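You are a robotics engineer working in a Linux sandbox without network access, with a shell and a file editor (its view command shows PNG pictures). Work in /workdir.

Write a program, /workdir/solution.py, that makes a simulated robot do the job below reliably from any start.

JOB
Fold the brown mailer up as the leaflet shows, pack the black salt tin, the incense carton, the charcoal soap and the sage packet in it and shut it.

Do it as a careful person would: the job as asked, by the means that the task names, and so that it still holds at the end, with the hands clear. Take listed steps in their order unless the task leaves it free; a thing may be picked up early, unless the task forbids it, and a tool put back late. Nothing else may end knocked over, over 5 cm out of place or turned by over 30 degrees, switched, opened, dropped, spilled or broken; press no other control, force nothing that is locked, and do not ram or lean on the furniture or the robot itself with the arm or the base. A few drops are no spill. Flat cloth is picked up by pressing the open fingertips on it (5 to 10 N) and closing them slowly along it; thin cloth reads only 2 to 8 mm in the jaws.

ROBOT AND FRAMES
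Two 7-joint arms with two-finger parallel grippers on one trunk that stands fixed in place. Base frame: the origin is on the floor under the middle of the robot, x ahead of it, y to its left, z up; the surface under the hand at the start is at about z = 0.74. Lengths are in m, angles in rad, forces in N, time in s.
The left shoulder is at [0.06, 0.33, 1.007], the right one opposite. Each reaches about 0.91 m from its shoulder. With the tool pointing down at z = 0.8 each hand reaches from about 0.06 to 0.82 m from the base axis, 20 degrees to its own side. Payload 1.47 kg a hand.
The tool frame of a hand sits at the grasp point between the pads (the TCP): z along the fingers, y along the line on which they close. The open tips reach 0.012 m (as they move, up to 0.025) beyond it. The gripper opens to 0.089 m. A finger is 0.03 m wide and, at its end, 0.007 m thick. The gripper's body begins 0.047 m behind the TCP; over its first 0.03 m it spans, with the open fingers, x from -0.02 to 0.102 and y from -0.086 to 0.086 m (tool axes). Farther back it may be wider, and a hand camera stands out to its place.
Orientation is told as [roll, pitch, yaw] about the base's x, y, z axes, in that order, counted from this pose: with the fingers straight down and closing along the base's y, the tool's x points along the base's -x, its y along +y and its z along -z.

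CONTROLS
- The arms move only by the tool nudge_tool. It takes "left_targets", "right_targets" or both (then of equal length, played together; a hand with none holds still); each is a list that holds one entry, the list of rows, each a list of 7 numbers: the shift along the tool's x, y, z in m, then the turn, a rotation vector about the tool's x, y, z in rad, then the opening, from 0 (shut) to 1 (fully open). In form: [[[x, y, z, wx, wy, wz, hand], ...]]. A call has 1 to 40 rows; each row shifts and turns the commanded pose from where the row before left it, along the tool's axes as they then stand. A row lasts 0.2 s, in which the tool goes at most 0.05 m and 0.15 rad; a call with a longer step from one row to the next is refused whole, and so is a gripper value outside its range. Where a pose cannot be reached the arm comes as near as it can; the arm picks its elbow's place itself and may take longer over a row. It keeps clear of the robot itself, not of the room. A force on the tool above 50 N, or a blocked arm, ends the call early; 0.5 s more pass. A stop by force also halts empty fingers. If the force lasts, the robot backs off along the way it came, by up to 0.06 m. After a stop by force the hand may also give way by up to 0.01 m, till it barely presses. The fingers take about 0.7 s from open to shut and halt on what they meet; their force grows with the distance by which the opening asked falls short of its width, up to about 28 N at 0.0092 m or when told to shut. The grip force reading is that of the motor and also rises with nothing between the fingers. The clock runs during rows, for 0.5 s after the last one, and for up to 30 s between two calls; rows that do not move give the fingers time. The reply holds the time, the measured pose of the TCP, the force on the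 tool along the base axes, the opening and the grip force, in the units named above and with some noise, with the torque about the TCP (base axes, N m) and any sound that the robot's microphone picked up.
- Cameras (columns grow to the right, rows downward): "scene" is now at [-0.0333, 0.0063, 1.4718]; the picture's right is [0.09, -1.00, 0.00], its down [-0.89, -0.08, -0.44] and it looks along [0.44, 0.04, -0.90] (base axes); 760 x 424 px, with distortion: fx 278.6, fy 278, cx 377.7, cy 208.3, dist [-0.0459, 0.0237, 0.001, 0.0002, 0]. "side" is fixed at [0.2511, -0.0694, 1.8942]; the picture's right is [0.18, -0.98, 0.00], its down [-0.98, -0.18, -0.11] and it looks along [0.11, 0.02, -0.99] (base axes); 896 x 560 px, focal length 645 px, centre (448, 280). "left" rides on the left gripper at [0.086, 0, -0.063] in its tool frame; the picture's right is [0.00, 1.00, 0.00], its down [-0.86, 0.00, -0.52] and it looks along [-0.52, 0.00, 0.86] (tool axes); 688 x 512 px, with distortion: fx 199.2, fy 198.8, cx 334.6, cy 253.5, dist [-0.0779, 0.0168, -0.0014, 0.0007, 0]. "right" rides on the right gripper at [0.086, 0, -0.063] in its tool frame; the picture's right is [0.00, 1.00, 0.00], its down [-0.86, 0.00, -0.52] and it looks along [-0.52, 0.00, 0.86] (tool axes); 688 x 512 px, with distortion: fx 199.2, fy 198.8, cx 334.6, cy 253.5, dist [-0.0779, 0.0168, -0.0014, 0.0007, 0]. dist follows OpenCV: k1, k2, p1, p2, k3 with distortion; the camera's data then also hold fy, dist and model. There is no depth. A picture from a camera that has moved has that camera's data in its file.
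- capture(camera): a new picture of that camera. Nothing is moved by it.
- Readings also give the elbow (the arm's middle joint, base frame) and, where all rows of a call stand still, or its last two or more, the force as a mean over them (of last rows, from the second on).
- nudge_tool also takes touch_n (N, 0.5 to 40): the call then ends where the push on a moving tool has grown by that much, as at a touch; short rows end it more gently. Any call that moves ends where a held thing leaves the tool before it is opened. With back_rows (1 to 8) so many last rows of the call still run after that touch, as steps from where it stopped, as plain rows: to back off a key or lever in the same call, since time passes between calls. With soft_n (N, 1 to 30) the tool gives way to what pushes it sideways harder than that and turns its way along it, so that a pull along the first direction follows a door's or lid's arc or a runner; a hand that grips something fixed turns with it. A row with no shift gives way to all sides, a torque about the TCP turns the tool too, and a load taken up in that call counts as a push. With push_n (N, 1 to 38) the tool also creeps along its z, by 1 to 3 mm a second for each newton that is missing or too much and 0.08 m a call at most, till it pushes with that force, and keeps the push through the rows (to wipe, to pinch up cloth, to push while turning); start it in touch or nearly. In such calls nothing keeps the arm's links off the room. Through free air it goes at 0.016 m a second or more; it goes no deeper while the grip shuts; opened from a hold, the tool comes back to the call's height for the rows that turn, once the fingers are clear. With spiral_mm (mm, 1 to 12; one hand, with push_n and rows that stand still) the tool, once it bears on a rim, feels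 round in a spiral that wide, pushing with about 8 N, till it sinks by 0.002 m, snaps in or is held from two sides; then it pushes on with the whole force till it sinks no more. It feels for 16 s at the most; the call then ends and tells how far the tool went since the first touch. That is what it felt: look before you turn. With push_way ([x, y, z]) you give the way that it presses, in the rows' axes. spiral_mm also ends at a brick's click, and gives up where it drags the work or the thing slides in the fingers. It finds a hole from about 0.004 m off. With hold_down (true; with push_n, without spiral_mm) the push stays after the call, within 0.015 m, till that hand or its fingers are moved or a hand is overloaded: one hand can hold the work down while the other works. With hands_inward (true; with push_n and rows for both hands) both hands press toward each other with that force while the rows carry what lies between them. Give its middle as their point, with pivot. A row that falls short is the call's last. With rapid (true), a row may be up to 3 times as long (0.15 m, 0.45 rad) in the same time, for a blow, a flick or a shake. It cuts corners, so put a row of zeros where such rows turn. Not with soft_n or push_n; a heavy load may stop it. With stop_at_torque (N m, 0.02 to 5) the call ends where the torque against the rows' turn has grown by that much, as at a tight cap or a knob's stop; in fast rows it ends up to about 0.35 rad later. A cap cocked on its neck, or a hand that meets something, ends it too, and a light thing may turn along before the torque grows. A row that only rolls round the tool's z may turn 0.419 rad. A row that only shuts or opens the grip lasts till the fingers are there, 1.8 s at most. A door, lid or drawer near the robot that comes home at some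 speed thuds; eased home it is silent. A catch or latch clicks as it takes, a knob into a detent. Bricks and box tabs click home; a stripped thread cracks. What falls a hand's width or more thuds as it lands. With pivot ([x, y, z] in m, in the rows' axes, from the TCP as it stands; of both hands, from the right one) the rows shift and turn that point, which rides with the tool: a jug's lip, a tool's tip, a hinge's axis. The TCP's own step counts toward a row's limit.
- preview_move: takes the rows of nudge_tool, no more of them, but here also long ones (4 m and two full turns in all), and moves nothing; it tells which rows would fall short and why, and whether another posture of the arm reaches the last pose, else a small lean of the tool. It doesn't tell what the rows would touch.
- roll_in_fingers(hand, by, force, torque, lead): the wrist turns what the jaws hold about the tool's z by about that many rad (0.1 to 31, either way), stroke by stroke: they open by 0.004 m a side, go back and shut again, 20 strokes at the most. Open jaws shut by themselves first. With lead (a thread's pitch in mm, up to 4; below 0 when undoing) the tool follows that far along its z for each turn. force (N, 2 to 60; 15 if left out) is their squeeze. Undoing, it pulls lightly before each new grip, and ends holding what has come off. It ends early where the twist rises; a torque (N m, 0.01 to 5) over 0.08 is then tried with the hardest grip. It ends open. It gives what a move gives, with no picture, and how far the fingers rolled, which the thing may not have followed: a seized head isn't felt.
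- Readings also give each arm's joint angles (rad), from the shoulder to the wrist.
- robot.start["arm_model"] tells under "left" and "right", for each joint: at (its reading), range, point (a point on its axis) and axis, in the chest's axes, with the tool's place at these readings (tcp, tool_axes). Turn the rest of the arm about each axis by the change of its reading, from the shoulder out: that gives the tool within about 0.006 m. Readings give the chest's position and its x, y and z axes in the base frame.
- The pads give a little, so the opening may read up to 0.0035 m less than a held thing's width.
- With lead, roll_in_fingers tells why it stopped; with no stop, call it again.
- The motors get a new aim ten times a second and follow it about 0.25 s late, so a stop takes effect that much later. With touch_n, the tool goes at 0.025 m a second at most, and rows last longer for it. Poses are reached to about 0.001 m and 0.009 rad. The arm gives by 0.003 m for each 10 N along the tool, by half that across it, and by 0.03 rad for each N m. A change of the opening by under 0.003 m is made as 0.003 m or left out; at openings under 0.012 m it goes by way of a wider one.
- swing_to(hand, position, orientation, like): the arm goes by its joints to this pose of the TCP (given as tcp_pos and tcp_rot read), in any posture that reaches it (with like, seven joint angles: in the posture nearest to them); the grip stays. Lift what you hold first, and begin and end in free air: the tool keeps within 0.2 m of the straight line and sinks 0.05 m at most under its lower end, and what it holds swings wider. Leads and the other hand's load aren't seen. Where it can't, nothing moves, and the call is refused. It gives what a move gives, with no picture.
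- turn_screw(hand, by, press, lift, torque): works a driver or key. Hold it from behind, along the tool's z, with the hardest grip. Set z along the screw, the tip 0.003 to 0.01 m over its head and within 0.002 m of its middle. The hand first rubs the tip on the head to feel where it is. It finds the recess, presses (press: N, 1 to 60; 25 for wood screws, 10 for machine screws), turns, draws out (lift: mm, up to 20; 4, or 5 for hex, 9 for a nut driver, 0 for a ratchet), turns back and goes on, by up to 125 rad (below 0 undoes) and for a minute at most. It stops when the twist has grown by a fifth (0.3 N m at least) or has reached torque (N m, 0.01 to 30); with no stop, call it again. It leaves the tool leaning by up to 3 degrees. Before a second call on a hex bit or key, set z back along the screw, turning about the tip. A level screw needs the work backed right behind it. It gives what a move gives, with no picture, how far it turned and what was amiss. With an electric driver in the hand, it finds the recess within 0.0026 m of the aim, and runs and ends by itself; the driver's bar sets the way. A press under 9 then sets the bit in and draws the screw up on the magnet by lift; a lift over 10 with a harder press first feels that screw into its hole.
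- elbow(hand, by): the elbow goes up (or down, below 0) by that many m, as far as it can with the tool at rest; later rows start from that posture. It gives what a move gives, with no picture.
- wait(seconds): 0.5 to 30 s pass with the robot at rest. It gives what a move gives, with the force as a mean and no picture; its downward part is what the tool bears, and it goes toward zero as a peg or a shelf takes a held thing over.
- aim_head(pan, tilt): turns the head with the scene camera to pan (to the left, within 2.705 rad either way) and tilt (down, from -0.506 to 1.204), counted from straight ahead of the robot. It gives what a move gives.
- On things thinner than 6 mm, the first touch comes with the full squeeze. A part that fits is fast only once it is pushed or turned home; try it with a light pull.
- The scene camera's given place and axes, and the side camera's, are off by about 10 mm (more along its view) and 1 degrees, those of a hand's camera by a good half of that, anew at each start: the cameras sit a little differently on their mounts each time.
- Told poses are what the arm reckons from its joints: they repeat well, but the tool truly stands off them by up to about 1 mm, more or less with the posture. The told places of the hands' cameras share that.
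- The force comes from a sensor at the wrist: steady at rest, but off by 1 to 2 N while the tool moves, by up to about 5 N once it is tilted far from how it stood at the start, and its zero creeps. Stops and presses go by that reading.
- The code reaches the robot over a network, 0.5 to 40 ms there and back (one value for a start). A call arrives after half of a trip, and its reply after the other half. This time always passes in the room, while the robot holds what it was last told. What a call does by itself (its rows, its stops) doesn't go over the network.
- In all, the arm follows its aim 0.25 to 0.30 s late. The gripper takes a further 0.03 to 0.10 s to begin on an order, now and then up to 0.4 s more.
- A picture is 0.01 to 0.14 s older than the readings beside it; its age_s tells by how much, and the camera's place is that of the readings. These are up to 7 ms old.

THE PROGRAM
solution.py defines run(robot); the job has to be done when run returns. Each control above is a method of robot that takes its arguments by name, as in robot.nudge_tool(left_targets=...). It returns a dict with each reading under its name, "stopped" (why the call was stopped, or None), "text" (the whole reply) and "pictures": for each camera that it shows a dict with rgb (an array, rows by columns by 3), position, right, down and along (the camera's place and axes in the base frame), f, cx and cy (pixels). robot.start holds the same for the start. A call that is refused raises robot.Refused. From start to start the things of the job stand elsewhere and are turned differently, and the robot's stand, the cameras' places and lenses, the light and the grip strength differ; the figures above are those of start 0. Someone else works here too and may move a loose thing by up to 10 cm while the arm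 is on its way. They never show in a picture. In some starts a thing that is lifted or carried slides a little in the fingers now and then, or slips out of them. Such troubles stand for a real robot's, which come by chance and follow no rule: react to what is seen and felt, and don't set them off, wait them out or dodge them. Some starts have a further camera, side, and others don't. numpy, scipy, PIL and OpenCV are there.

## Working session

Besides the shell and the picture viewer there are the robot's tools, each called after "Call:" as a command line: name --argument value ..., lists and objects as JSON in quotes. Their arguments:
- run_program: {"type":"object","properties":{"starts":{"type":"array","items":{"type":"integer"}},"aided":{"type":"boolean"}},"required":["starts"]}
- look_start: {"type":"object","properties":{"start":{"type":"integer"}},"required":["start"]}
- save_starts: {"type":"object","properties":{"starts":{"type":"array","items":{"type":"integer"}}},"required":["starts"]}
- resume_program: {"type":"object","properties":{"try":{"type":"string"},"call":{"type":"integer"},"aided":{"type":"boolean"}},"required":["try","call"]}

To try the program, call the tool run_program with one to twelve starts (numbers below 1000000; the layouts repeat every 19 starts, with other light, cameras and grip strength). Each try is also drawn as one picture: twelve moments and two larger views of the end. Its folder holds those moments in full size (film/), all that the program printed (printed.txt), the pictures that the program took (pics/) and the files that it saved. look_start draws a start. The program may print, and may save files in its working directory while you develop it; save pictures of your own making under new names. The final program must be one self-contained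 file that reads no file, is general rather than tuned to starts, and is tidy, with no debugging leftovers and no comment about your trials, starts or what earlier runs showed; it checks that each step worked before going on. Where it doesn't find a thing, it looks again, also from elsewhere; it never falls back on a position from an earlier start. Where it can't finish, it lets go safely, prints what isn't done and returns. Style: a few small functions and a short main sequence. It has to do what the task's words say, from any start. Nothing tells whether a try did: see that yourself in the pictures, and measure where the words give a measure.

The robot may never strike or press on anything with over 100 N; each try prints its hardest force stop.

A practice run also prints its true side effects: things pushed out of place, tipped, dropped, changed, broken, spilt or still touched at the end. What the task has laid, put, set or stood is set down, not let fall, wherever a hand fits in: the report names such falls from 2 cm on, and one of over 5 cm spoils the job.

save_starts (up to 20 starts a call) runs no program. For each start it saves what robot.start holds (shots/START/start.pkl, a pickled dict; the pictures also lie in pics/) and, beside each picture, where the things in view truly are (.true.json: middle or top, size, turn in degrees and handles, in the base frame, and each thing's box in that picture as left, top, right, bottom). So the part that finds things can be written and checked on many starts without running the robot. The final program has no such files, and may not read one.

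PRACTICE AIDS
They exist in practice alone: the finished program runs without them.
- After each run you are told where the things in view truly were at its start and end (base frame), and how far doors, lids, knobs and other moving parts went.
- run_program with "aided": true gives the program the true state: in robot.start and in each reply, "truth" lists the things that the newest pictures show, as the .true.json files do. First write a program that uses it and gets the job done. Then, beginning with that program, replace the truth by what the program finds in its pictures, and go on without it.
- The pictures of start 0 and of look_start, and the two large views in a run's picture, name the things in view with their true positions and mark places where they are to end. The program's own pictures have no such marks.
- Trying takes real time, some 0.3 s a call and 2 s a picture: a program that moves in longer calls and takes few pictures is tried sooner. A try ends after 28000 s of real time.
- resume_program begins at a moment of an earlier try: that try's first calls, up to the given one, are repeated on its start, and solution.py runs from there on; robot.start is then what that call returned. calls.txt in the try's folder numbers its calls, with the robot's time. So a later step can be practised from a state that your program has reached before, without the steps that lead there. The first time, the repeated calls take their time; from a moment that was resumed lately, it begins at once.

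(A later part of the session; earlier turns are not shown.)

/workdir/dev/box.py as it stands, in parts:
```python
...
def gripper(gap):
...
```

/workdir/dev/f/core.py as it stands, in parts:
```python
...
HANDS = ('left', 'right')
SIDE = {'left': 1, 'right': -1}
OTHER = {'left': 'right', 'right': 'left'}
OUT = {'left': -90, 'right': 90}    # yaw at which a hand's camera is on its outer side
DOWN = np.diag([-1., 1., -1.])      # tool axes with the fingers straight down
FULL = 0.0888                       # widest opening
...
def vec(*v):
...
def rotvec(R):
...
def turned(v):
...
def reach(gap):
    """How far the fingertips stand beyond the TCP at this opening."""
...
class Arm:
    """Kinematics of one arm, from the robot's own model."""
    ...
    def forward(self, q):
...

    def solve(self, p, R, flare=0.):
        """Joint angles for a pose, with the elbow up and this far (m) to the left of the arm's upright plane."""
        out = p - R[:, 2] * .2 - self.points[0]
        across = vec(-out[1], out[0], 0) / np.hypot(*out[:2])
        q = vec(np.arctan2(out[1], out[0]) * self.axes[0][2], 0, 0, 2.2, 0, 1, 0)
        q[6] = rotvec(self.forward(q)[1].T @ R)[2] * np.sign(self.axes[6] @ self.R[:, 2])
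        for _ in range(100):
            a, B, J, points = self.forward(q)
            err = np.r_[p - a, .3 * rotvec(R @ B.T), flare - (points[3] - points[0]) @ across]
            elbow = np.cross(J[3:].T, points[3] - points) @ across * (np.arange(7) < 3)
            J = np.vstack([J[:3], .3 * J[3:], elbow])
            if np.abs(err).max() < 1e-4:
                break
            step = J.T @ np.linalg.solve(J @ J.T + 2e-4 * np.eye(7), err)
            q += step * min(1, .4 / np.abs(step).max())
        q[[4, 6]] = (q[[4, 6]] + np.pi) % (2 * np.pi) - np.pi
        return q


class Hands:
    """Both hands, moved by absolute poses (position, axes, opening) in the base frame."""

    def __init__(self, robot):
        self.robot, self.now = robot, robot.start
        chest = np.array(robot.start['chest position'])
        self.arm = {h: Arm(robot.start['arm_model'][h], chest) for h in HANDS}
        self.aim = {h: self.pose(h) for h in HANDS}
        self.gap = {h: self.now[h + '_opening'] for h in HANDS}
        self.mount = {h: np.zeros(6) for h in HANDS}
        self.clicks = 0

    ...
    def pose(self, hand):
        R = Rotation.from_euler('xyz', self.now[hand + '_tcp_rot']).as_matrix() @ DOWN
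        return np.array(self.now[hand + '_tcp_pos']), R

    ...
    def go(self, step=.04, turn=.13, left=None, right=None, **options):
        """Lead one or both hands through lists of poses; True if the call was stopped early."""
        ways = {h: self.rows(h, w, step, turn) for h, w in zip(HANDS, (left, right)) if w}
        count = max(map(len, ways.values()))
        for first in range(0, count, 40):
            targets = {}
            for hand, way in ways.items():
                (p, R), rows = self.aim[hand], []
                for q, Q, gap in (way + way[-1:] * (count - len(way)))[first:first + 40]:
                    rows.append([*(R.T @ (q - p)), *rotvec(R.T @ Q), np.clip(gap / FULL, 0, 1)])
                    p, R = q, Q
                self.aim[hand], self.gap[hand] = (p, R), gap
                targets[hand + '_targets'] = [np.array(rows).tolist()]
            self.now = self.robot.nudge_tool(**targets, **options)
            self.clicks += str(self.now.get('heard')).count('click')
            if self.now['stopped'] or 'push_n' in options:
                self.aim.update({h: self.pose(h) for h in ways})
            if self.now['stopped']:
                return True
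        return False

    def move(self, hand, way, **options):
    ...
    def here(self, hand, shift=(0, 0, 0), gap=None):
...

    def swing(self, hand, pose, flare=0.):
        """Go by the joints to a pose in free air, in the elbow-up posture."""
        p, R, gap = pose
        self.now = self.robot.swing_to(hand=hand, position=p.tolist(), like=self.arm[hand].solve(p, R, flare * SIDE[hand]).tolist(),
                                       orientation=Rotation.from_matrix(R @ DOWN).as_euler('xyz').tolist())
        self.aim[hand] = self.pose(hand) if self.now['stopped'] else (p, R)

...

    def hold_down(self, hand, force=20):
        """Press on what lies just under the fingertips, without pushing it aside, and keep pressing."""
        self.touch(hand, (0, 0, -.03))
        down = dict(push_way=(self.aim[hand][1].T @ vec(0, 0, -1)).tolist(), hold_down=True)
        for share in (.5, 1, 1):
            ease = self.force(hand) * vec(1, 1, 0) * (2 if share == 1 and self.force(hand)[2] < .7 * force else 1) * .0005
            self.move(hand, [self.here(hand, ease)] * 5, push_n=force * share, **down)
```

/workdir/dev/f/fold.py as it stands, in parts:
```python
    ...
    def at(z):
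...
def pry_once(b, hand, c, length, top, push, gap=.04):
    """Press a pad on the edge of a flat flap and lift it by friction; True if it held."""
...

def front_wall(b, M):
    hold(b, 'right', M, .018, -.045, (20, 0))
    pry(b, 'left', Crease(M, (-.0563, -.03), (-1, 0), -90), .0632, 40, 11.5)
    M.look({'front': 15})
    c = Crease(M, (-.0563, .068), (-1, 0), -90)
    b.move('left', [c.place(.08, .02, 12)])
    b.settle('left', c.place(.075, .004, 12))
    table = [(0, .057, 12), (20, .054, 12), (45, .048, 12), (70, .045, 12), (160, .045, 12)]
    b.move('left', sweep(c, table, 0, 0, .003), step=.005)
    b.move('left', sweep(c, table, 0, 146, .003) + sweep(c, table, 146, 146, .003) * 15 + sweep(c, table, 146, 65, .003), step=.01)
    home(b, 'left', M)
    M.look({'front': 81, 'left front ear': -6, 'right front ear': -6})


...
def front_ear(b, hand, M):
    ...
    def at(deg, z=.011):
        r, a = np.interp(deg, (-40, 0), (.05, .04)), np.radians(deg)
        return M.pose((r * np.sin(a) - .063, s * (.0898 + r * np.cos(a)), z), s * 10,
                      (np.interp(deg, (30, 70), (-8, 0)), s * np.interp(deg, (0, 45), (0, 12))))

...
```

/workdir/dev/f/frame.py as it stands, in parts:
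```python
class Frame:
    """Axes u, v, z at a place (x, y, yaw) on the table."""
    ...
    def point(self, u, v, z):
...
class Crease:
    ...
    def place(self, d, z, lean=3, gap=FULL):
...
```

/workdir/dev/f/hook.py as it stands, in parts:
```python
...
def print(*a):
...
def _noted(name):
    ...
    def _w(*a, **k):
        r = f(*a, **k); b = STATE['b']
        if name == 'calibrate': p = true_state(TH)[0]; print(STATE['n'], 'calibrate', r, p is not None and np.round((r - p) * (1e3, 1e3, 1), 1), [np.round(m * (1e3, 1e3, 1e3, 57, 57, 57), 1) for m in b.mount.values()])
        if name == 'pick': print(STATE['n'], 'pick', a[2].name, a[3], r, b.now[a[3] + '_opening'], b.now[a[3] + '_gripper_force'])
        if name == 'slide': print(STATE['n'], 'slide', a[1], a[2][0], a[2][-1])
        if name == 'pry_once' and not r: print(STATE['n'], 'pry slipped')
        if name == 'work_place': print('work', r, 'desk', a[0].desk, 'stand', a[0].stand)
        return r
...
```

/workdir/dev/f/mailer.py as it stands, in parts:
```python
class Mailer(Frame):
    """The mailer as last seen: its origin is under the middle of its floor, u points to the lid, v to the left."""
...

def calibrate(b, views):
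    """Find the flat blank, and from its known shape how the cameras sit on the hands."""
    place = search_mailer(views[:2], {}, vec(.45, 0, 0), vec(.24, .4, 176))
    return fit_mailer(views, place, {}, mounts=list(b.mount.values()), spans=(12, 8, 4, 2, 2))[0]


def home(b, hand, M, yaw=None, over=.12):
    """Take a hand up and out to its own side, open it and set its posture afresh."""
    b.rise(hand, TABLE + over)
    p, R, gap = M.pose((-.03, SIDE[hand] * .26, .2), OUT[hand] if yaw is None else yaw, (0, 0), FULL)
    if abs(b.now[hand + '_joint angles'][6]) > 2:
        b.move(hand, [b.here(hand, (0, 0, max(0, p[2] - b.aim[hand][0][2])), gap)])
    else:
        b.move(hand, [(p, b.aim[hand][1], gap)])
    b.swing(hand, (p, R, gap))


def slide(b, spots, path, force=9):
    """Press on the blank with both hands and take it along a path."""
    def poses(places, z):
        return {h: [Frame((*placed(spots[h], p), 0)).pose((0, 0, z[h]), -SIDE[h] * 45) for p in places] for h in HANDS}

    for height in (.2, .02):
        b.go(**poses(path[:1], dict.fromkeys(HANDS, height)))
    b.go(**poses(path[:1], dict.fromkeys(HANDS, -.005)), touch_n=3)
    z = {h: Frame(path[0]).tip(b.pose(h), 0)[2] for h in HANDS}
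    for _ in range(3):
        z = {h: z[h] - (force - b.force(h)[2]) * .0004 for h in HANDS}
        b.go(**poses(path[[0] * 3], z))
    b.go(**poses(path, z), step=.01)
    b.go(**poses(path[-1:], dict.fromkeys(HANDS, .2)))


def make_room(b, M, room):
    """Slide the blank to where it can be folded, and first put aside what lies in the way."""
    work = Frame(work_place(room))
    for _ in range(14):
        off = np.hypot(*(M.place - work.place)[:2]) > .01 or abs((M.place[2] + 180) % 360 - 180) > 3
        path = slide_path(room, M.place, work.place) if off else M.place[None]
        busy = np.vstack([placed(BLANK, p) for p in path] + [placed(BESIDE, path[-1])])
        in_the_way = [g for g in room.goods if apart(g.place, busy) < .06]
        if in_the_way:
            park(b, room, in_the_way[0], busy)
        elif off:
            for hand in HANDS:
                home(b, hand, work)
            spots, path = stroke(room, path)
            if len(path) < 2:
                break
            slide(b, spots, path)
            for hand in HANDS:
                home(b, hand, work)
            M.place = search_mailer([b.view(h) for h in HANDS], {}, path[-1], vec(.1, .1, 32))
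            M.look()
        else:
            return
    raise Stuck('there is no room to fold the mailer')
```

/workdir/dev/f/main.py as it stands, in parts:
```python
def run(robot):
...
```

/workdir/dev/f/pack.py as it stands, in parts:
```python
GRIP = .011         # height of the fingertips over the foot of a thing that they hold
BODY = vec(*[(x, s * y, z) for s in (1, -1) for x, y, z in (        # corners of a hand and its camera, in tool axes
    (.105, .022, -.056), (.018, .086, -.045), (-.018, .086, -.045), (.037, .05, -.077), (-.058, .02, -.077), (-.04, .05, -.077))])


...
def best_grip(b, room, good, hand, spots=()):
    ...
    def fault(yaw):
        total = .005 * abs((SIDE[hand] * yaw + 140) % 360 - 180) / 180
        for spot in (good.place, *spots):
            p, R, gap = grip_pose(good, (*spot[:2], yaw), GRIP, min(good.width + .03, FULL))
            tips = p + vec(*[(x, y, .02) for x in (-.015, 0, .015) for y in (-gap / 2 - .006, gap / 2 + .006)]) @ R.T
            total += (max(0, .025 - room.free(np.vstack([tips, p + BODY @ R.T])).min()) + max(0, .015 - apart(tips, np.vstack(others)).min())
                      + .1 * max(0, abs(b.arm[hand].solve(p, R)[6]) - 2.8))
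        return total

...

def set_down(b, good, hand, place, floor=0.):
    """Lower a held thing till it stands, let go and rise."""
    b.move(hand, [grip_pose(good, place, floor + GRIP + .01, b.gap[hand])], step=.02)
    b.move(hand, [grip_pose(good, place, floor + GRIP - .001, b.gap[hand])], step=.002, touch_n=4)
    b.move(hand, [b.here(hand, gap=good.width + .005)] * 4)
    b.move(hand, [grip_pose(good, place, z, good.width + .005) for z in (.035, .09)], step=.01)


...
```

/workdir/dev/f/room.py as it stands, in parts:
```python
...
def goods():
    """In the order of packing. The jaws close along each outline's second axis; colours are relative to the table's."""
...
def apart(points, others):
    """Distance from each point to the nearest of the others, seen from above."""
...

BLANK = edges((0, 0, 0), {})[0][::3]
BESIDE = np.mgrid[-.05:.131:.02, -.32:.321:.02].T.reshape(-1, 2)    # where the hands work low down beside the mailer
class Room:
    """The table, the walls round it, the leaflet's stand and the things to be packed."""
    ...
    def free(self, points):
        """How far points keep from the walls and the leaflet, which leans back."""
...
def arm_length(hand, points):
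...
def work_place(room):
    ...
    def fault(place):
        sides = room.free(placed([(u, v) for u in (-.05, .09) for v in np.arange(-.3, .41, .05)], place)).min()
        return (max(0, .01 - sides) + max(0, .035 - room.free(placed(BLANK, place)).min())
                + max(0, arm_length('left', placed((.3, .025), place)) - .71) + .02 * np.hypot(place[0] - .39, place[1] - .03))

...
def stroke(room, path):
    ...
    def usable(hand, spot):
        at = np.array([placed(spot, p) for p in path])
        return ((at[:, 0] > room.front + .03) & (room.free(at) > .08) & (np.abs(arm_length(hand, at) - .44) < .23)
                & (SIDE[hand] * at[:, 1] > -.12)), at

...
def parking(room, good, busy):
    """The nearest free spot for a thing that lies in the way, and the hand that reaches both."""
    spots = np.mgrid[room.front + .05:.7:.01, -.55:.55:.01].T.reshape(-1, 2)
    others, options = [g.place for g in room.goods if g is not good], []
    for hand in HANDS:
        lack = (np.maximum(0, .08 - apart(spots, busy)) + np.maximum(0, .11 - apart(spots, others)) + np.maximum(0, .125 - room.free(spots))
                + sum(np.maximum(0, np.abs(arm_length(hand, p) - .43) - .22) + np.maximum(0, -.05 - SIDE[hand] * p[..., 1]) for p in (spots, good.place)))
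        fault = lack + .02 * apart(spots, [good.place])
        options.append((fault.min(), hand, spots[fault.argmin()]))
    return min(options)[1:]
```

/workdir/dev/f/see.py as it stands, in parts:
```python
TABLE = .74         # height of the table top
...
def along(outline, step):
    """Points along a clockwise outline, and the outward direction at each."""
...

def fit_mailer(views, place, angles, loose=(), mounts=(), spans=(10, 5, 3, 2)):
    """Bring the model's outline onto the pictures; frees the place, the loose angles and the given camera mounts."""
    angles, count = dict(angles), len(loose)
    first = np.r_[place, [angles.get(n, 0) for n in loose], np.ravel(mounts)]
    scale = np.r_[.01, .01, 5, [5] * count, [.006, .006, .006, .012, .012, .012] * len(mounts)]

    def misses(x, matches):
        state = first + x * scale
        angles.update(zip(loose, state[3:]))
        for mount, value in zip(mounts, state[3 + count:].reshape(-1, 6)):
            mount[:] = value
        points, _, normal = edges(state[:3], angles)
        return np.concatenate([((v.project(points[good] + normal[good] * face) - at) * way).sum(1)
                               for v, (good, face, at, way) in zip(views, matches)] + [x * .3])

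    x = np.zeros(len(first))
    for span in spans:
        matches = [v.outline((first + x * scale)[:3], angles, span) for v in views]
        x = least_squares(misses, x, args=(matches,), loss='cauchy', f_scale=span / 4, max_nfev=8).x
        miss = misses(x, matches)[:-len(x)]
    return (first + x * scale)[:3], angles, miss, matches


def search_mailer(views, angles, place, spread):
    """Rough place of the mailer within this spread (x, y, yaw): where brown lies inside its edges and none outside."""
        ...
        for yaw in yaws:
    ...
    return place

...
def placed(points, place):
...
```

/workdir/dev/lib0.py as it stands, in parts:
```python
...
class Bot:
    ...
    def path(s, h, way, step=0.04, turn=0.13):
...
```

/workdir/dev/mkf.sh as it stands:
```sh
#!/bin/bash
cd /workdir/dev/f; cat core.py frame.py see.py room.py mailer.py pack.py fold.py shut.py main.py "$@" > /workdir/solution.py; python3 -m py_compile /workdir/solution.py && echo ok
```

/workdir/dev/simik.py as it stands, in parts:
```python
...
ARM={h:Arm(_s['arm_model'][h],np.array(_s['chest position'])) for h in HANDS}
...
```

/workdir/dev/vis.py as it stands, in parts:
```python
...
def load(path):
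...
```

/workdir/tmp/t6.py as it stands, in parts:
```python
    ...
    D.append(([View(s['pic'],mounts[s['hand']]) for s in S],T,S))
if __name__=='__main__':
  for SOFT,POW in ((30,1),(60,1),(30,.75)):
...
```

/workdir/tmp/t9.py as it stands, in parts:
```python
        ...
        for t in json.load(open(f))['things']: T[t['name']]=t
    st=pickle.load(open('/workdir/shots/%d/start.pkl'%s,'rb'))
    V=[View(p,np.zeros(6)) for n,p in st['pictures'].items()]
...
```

```bash
cd /workdir; cat > dev/fake.py <<'E'
import pickle, sys, numpy as np, box
src=''.join(open('/workdir/dev/f/%s.py'%f).read() for f in 'core frame see room mailer pack fold shut main'.split())
exec(compile(src,'sol','exec'))
np.set_printoptions(suppress=True,precision=2,linewidth=200)
L=pickle.load(open('/workdir/tmp/layouts.pkl','rb'))
_G={}
def cloud(p,R,g):
    k=round(g,2)
    if k not in _G: _G[k]=np.vstack([v[::7] for v in box.gripper(min(k,FULL)).values()])
    return _G[k]@R.T+p
def who():
    f,out=sys._getframe(2),[]
    while f and f.f_code.co_name!='run':
        if f.f_code.co_name[0] not in '_<' and f.f_code.co_name not in ('go','move','nudge_tool','swing_to','settle','touch','fold_up','make_room','rise','pry','hold_down'): out.append(f.f_code.co_name)
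        f=f.f_back
    return '/'.join(out[::-1][-2:])
class Fake:
    class Refused(Exception): pass
    def __init__(s,n):
        s.start=pickle.load(open('/workdir/shots/%d/start.pkl'%n,'rb')); s.A={h:Arm(s.start['arm_model'][h],np.array(s.start['chest position'])) for h in HANDS}
        s.q={h:np.array(s.start[h+'_joint angles']) for h in HANDS}; s.g={h:FULL for h in HANDS}; s.aim={h:s.A[h].forward(s.q[h])[:2] for h in HANDS}; s.worst={}; s.low=[]; s.t=0; s.n=0
    def note(s,k,v,h):
        key=(k,who()+':'+h[0]); s.worst[key]=min(s.worst.get(key,9),v)
    def check(s,h):
        p,R,J,pts=s.A[h].forward(s.q[h]); X=cloud(p,R,s.g[h]); q=s.q[h]
        s.note('room',s.room.free(X).min(),h); s.note('elbow',.615-np.abs(pts[3:6,1]-s.room.desk[1]).max()-.065,h)
        s.note('joint',min((q-s.A[h].range[:,0]).min(),(s.A[h].range[:,1]-q).min()),h); s.note('ik',-np.linalg.norm(p-s.aim[h][0]),h)
        o=OTHER[h]; Y=cloud(*s.A[o].forward(s.q[o])[:2],s.g[o])
        if np.linalg.norm(p-Y[0])<.35: s.note('hands',cKDTree(Y).query(X)[0].min(),h)
        lo=X[X[:,2]<TABLE+.028]; w=who()
        if len(lo) and not any(k in w for k in('pick','set_down','park','pack')):
            if s.M is not None and 'slide' not in w: s.low.append((lo[::3]-s.M.point(0,0,0))@s.M.R)
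            for g in s.room.goods:
                if g.place is not None: s.note('goods',apart(lo,placed(along(g.outline,.01)[0],g.place)).min(),h)
    def reply(s,stopped=None):
        s.n+=1; r={'stopped':stopped,'heard':'click'}
        for h in HANDS:
            p,R=s.A[h].forward(s.q[h])[:2]; z=p[2]+R[2,2]*reach(s.g[h])-TABLE
            r.update({h+'_tcp_pos':p,h+'_tcp_rot':Rotation.from_matrix(R@DOWN).as_euler('xyz'),h+'_force':[0,0,max(0,(.003-z)*2400)],h+'_opening':s.g[h],h+'_joint angles':s.q[h],h+'_gripper_force':7})
        return r
    def nudge_tool(s,touch_n=None,**k):
        T={h:k[h+'_targets'][0] for h in HANDS if h+'_targets' in k}; s.t+=.5
        for i in range(len(list(T.values())[0])):
            s.t+=.2
            for h,rows in T.items():
                r=np.array(rows[i]); assert np.linalg.norm(r[:3])<=.05 and np.linalg.norm(r[3:6])<=.15,(who(),r)
                p,R=s.aim[h]; P,Q=s.aim[h]=p+R@r[:3],R@turned(r[3:6]); s.g[h]=r[6]*FULL
                if np.abs(r[:6]).max()<1e-7: continue
                for _ in range(3):
                    a,B,J,pts=s.A[h].forward(s.q[h]); s.q[h]=s.q[h]+J.T@np.linalg.solve(J@J.T+1e-5*np.eye(6),np.r_[P-a,rotvec(Q@B.T)])
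                s.check(h)
        if touch_n:
            for h in T:
                p,R=s.aim[h]; z=p[2]+R[2,2]*reach(s.g[h])-TABLE
                if z<.002:
                    P=p+(0,0,.002-z); s.aim[h]=P,R
                    for _ in range(3):
                        a,B,J,pts=s.A[h].forward(s.q[h]); s.q[h]=s.q[h]+J.T@np.linalg.solve(J@J.T+1e-5*np.eye(6),np.r_[P-a,rotvec(R@B.T)])
                    if h==list(T)[-1]: return s.reply('touch')
        return s.reply()
    def swing_to(s,hand,position,orientation,like):
        q0=s.q[hand].copy(); s.t+=2
        for t in np.linspace(0,1,14)[1:]:
            s.q[hand]=q0+(np.array(like)-q0)*t; s.aim[hand]=s.A[hand].forward(s.q[hand])[:2]; s.check(hand)
        s.note('ik',-np.linalg.norm(s.aim[hand][0]-position),hand)
        return s.reply()
    def wait(s,seconds): return s.reply()
def trial(n):
    p,desk,stand,G=L[n]; F=Fake(n); F.M=None
    R=Room.__new__(Room); R.desk=desk.copy(); R.desk[0]=np.round((desk[0]-.29)/.05)*.05+.29; R.front=R.desk[0]-.29; R.stand=stand+(R.desk[0]-desk[0],0,0)*np.array([.5,0,0]); R.goods=goods(); F.room=R
    state={'p':p.copy()}; g=globals()
    Hands.view=lambda s,h:None
    def init(s,*a): s.__dict__=R.__dict__
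    Room.__init__=init
    Room.find=lambda s,good,*a,**k: G[good.name].copy() if good.place is None else good.place
    def look(s,e=(),*a,**k):
        s.angles.update(e); F.M=s
        if 'wing' in who(): s.angles.update({'left wing':88,'right wing':88})
    Mailer.look=look
    def search(v,a,pl,sp):
        if 'calibrate' not in who()+sys._getframe(1).f_code.co_name: state['p']=pl
        return state['p']
    g['search_mailer']=search; g['fit_mailer']=lambda v,p,a,*x,**k:(p,a,0,0)
    g['pry']=lambda *a:pry_once(*a)
    if 'patch' in g: patch(F)
    run(F)
    lim={'room':.012,'elbow':.02,'joint':.12,'ik':-.002,'goods':.015,'hands':.012}
    print(n,'t %d n %d'%(F.t,F.n),' '.join('%s[%s]=%.0f'%(*k,v*1e3) for k,v in F.worst.items() if v<lim[k[0]]),flush=True)
    return F
if __name__=='__main__':
    for n in map(int,sys.argv[1:]): F=trial(n)
    pickle.dump(np.vstack(F.low),open('/workdir/tmp/low.pkl','wb'))
E
time dev/py dev/fake.py 9 2>&1 | tail -20
```

```text
9 t 716 n 445 joint[swing/check:l]=24 joint[pick/check:l]=-178 joint[park/check:l]=-164 joint[set_down/check:l]=-170 joint[home/check:l]=-65 joint[pry_once/check:l]=-2 hands[pry_once/check:l]=2 joint[front_wall/check:l]=115 joint[front_ear/check:l]=87 joint[pack/check:l]=-150 joint[pick/check:r]=-40 joint[pack/check:r]=-0
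real	0m5.610s
user	0m5.513s
sys	0m0.138s
```

```bash
cd /workdir; sed -i "s/'pry','hold_down')/'pry','hold_down','check','swing')/; s/s.note('joint',min((q-s.A\[h\].range\[:,0\]).min(),(s.A\[h\].range\[:,1\]-q).min()),h)/m=np.minimum(q-s.A[h].range[:,0],s.A[h].range[:,1]-q); s.note('j%d'%(m.argmin()+1),m.min(),h)/; s/if v<lim\[k\[0\]\]/if v<lim.get(k[0],.1)/" dev/fake.py; dev/py dev/fake.py 9 0 16 14 2>&1 | tail -20
```

```text
9 t 716 n 445 j4[park/pick:l]=-3 j4[park:l]=-164 j4[park/set_down:l]=-170 j4[home:l]=-65 hands[front_wall/pry_once:l]=4 j7[front_wall/pry_once:l]=-2 hands[back_wall/pry_once:l]=2 j7[front_ear:l]=87 j4[pack/pick:l]=-178 j4[pack:l]=-150 j4[pack/pick:r]=-40 j4[pack:r]=-0
0 t 719 n 445 room[survey:r]=5 j7[slide:r]=67 hands[front_wall/pry_once:l]=4 j7[front_wall/pry_once:l]=-142 j7[front_wall:l]=9 hands[back_wall/pry_once:l]=2 room[back_ear:r]=9 j4[pack:l]=98
16 t 761 n 473 j7[slide:r]=-351 j7[home:r]=85 hands[front_wall/pry_once:l]=4 hands[back_wall/pry_once:l]=2 j7[front_ear:l]=-212 j7[front_ear/home:l]=36
14 t 744 n 461 elbow[park/pick:l]=-47 elbow[park:l]=-9 j4[park:l]=-89 elbow[park/set_down:l]=-54 j4[park/set_down:l]=-96 elbow[home:l]=-59 j4[home:l]=1 j7[slide:r]=-100 hands[front_wall/pry_once:l]=4 j7[front_wall/pry_once:l]=0 hands[back_wall/pry_once:l]=2 elbow[front_ear:l]=-5 j7[front_ear:l]=90 elbow[front_ear/home:l]=10 elbow[pack/pick:l]=-40 j4[pack/pick:l]=-109 elbow[pack:l]=-42 j4[pack:l]=-80 j4[pack/pick:r]=-83 j4[pack:r]=-47 room[fold_wing/home:l]=-23 elbow[fold_wing/home:l]=-4
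```

```bash
cd /workdir
cat > tmp/c6.py <<'E'
from simik import *
A=ARM['left']; print(A.range.T, A.points)
B=Frame((0,0,.74),0)
for x,y in ((.26,.19),(.26,.33),(.3,.33),(.33,.33),(.36,.33),(.26,.1),(.4,.3),(.73,.15)):
  for z in (.011,.1,.2):
    p,R,g=B.pose((x,y,z),90,(0,0),.04); q=A.solve(p,R); print(x,y,z,q,np.linalg.norm(A.forward(q)[0]-p).round(4),A.forward(q)[3][3])
E
dev/py tmp/c6.py; python3 - <<'E'
import json
for l in open('/workdir/runs/041_start9/joints.txt').readlines()[:9]:
    d=json.loads(l); print(d['n'],d['call'],d['left_tcp_pos'],d['left_joint angles'],d['left_elbow'])
E
```

```text
[[-3.05 -2.02 -3.05 -0.05 -3.05 -1.66 -3.05]
 [ 3.05  2.06  3.05  3.16  3.05  3.11  3.05]] [[0.06 0.33 1.01]
 [0.06 0.33 1.01]
 [0.01 0.41 1.28]
 [0.05 0.39 1.3 ]
 [0.36 0.22 1.28]
 [0.36 0.22 1.28]
 [0.43 0.18 1.19]]
0.26 0.19 0.011 [ 0.61 -0.33  0.    3.04 -0.    0.43 -0.96] 0.0 [0.02 0.36 1.3 ]
0.26 0.19 0.1 [ 0.61 -0.69 -0.    2.94 -0.    0.89 -0.96] 0.0 [-0.06  0.41  1.27]
0.26 0.19 0.2 [ 0.61 -0.83 -0.    2.72 -0.    1.26 -0.96] 0.0 [-0.09  0.43  1.24]
0.26 0.33 0.011 [-0.   -0.55 -0.    3.19 -0.    0.51 -1.57] 0.0 [-0.05  0.33  1.28]
0.26 0.33 0.1 [-0.   -0.96 -0.    3.06 -0.    1.04 -1.57] 0.0001 [-0.15  0.33  1.22]
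0.26 0.33 0.2 [-0.   -1.04 -0.    2.81 -0.    1.38 -1.57] 0.0 [-0.17  0.33  1.2 ]
0.3 0.33 0.011 [-0.   -0.34  0.    3.05  0.    0.43 -1.57] 0.0 [0.01 0.33 1.3 ]
0.3 0.33 0.1 [-0.   -0.72 -0.    2.96 -0.    0.9  -1.57] 0.0 [-0.09  0.33  1.26]
0.3 0.33 0.2 [-0.   -0.85 -0.    2.73 -0.    1.27 -1.57] 0.0 [-0.13  0.33  1.24]
0.33 0.33 0.011 [-0.   -0.23  0.    2.95  0.    0.41 -1.57] 0.0 [0.05 0.33 1.3 ]
0.33 0.33 0.1 [-0.   -0.56  0.    2.87 -0.    0.84 -1.57] 0.0 [-0.05  0.33  1.28]
0.33 0.33 0.2 [-0.   -0.72  0.    2.66 -0.    1.2  -1.57] 0.0 [-0.09  0.33  1.26]
0.36 0.33 0.011 [-0.   -0.13  0.    2.85  0.    0.41 -1.57] 0.0 [0.08 0.33 1.3 ]
0.36 0.33 0.1 [-0.   -0.43  0.    2.78 -0.    0.8  -1.57] 0.0 [-0.01  0.33  1.3 ]
0.36 0.33 0.2 [-0.   -0.59  0.    2.58 -0.    1.15 -1.57] 0.0 [-0.06  0.33  1.28]
0.26 0.1 0.011 [ 0.85 -0.11  0.    2.84  0.    0.41 -0.72] 0.0 [0.07 0.31 1.3 ]
0.26 0.1 0.1 [ 0.85 -0.41 -0.    2.76 -0.    0.79 -0.72] 0.0 [0.01 0.38 1.3 ]
0.26 0.1 0.2 [ 0.85 -0.57 -0.    2.57 -0.    1.15 -0.72] 0.0 [-0.02  0.42  1.28]
0.4 0.3 0.011 [ 0.09 -0.    0.    2.71  0.    0.43 -1.48] 0.0001 [0.11 0.33 1.3 ]
0.4 0.3 0.1 [ 0.09 -0.27  0.    2.65  0.    0.77 -1.48] 0.0 [0.03 0.33 1.3 ]
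0.4 0.3 0.2 [ 0.09 -0.43  0.    2.47 -0.    1.11 -1.48] 0.0 [-0.02  0.34  1.29]
0.73 0.15 0.011 [ 0.26  1.03 -0.    1.02  0.    1.09 -1.31] 0.0 [0.33 0.26 1.11]
0.73 0.15 0.1 [ 0.26  0.94 -0.    0.93  0.    1.27 -1.31] 0.0001 [0.32 0.26 1.14]
0.73 0.15 0.2 [ 0.26  1.07 -0.01  0.4   0.01  1.66 -1.31] 0.001 [0.33 0.26 1.1 ]
3 swing_to [0.2724, 0.1913, 0.9593] [0.527, -0.674, -0.017, 2.628, 0.073, 1.299, 0.597] [-0.0618, 0.4019, 1.269]
4 nudge_tool [0.2729, 0.192, 0.8096] [0.531, -0.358, -0.005, 2.89, 0.117, 0.724, 0.541] [0.0142, 0.3569, 1.2999]
5 nudge_tool [0.2728, 0.1918, 0.8084] [0.532, -0.347, -0.01, 2.887, 0.119, 0.726, 0.527] [0.017, 0.3559, 1.3001]
6 nudge_tool [0.2721, 0.1915, 0.7696] [0.548, -0.187, -0.012, 2.908, 0.159, 0.548, 0.496] [0.058, 0.332, 1.3049]
7 nudge_tool [0.2733, 0.1915, 0.7749] [0.545, -0.211, -0.009, 2.908, 0.15, 0.564, 0.503] [0.0521, 0.3359, 1.3052]
8 nudge_tool [0.273, 0.1916, 0.8744] [0.536, -0.548, -0.023, 2.803, 0.08, 1.004, 0.567] [-0.0319, 0.3859, 1.2842]
9 nudge_tool [0.3975, 0.0367, 0.8539] [1.208, 0.04, -0.463, 2.386, -0.129, 0.623, -2.314] [0.1031, 0.284, 1.298]
10 nudge_tool [0.3973, 0.0369, 0.7857] [1.22, 0.227, -0.466, 2.428, 0.014, 0.412, -2.405] [0.1199, 0.233, 1.282]
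11 nudge_tool [0.3971, 0.0371, 0.7782] [1.21, 0.248, -0.452, 2.428, 0.031, 0.391, -2.416] [0.1232, 0.2278, 1.279]
```

```bash
cd /workdir/dev/f; python3 - <<'E'
s=open('core.py').read()
a=s.index("    def solve("); e=s.index("class Hands")
s=s[:a]+'''    def solve(self, p, R):
        """Joint angles for a pose, with the elbow up and no farther out than the shoulder; and how badly they do."""
        out = p - R[:, 2] * .2 - self.points[0]
        q = vec(np.arctan2(out[1], out[0]) * self.axes[0][2], 0, 0, 2.2, 0, 1, 0)
        q[6] = rotvec(self.forward(q)[1].T @ R)[2] * np.sign(self.axes[6] @ self.R[:, 2])
        for across in (vec(-out[1], out[0], 0) / np.hypot(*out[:2]), vec(0, 1, 0)):
            for _ in range(60):
                a, B, J, points = self.forward(q)
                err = np.r_[p - a, .3 * rotvec(R @ B.T), (points[0] - points[3]) @ across]
                if np.abs(err).max() < 1e-4:
                    break
                J = np.vstack([J[:3], .3 * J[3:], np.cross(J[3:].T, points[3] - points) @ across * (np.arange(7) < 3)])
                step = J.T @ np.linalg.solve(J @ J.T + 2e-4 * np.eye(7), err)
                q += step * min(1, .4 / np.abs(step).max())
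            if abs(points[3][1]) < max(abs(points[0][1]), abs(points[4][1])) + .01:
                break
        q[[4, 6]] = (q[[4, 6]] + np.pi) % (2 * np.pi) - np.pi
        margin = np.minimum(q - self.range[:, 0], self.range[:, 1] - q)
        return q, np.abs(err).max() + .1 * np.maximum(0, .2 - margin).sum()


'''+s[e:]
s=s.replace("def swing(self, hand, pose, flare=0.):","def swing(self, hand, pose):").replace("solve(p, R, flare * SIDE[hand]).tolist()","solve(p, R)[0].tolist()")
open('core.py','w').write(s)
s=open('pack.py').read()
s=s.replace("+ .1 * max(0, abs(b.arm[hand].solve(p, R)[6]) - 2.8))","+ b.arm[hand].solve(p, R)[1])")
s=s.replace('''BODY = vec(*[(x, s * y, z) for s in (1, -1) for x, y, z in (        # corners of a hand and its camera, in tool axes
    (.105, .022, -.056), (.018, .086, -.045), (-.018, .086, -.045), (.037, .05, -.077), (-.058, .02, -.077), (-.04, .05, -.077))])
''','')
open('pack.py','w').write(s)
s=open('room.py').read()
s=s.replace('''BLANK = edges''','''BODY = vec(*[(x, s * y, z) for s in (1, -1) for x, y, z in (        # corners of a hand and its camera, in tool axes
    (.105, .022, -.056), (.018, .086, -.045), (-.018, .086, -.045), (.037, .05, -.077), (-.058, .02, -.077), (-.04, .05, -.077))])
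BLANK = edges''')
s=s.replace('''        return ((at[:, 0] > room.front + .03) & (room.free(at) > .08) & (np.abs(arm_length(hand, at) - .44) < .23)
                & (SIDE[hand] * at[:, 1] > -.12)), at''','''        p, R, _ = Frame((0, 0, 0)).pose((0, 0, 0), OUT[hand])
        body = (p + BODY * (1, .6, 1) @ R.T) + np.pad(at, ((0, 0), (0, 1)))[:, None]
        return ((at[:, 0] > room.front + .03) & (room.free(body).min(1) > .025) & (np.abs(arm_length(hand, at) - .47) < .21)
                & (SIDE[hand] * at[:, 1] > -.12)), at''')
s=s.replace('''        lack = (np.maximum(0, .08 - apart(spots, busy)) + np.maximum(0, .11 - apart(spots, others)) + np.maximum(0, .125 - room.free(spots))
                + sum(np.maximum(0, np.abs(arm_length(hand, p) - .43) - .22) + np.maximum(0, -.05 - SIDE[hand] * p[..., 1]) for p in (spots, good.place)))
        fault = lack + .02 * apart(spots, [good.place])''','''        lacks = [.08 - apart(spots, busy), .11 - apart(spots, others), .125 - room.free(spots), np.abs(arm_length(hand, spots) - .46) - .17,
                 -.05 - SIDE[hand] * spots[:, 1], -.05 - SIDE[hand] * good.place[1], arm_length(hand, good.place) - .68]
        fault = sum(np.maximum(0, lack) for lack in lacks) + .02 * apart(spots, [good.place])''')
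s=s.replace("max(0, .01 - sides)","max(0, .02 - sides)")
open('room.py','w').write(s)
s=open('mailer.py').read()
s=s.replace('''        b.move(hand, [(p, b.aim[hand][1], gap)])
''','''        Q = b.aim[hand][1]
        b.move(hand, [(p, turned(np.cross(Q[:, 2], R[:, 2])) @ Q, gap)])
''')
s=s.replace("-SIDE[h] * 45) for p","OUT[h]) for p")
s=s.replace('''    for height in (.2, .02):
        b.go(**poses(path[:1], dict.fromkeys(HANDS, height)))
''','''    b.go(**poses(path[:1], dict.fromkeys(HANDS, .17)))
    for hand in HANDS:
        b.swing(hand, b.here(hand))
    b.go(**poses(path[:1], dict.fromkeys(HANDS, .02)))
''').replace("dict.fromkeys(HANDS, .2)","dict.fromkeys(HANDS, .17)")
open('mailer.py','w').write(s)
s=open('fold.py').read()
s=s.replace('''def front_wall(b, M):
''','''def front_wall(b, M):
    b.swing('left', M.pose((-.13, .02, .15), -90, (0, 0), FULL))
''').replace("z), s * 10,\n","z), s * 25,\n")
open('fold.py','w').write(s)
E
cd /workdir; sed -i "s/.max()-.065,h)/.max()-.08,h)/; s/'elbow':.02/'elbow':.01/; s/'hands':.012/'hands':.0015/" dev/fake.py; (dev/py dev/fake.py 0 1 2 3 4 5 6 7 8 9 > tmp/f1.txt 2>&1 &  dev/py dev/fake.py 10 11 12 13 14 15 16 17 18 > tmp/f2.txt 2>&1; wait); cat tmp/f1.txt tmp/f2.txt | cut -c1-420
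```

```text
0 t 724 n 448 room[survey:r]=5 ik[front_wall:l]=-8 j7[front_wall/pry_once:l]=-350 j7[front_wall:l]=-433 j7[front_wall/home:l]=-151 j4[pack:l]=85
1 t 727 n 448 j7[front_ear:l]=55
2 t 741 n 460 j7[front_wall/pry_once:l]=-34
3 t 726 n 448 j7[front_wall/pry_once:l]=-35
4 t 725 n 448 
5 t 741 n 460 j7[front_wall/pry_once:l]=-24
6 t 707 n 436 j7[front_wall/pry_once:l]=-34 j4[pack/pick:r]=77
7 t 726 n 448 j7[front_ear:l]=55
8 t 726 n 448 j7[front_wall/pry_once:l]=-93 j7[front_wall:l]=95
9 t 726 n 448 j7[front_wall/pry_once:l]=-36
10 t 802 n 496 j7[front_wall/pry_once:l]=-34
11 t 743 n 460 j7[front_ear:l]=55
12 t 741 n 460 j7[front_ear:l]=56
13 t 727 n 448 j7[front_wall/pry_once:l]=-25
14 t 779 n 478 hands[park/pick:r]=1 hands[park:r]=1 elbow[home:l]=-128 j7[front_wall/pry_once:l]=-34
15 t 755 n 472 j7[front_wall/pry_once:l]=-40 ik[front_ear/home:r]=-9
16 t 772 n 478 j7[front_ear:l]=54
17 t 723 n 448 j7[front_wall/pry_once:l]=-41 ik[front_ear/home:r]=-9
18 t 737 n 454 j7[front_wall/pry_once:l]=-34
```

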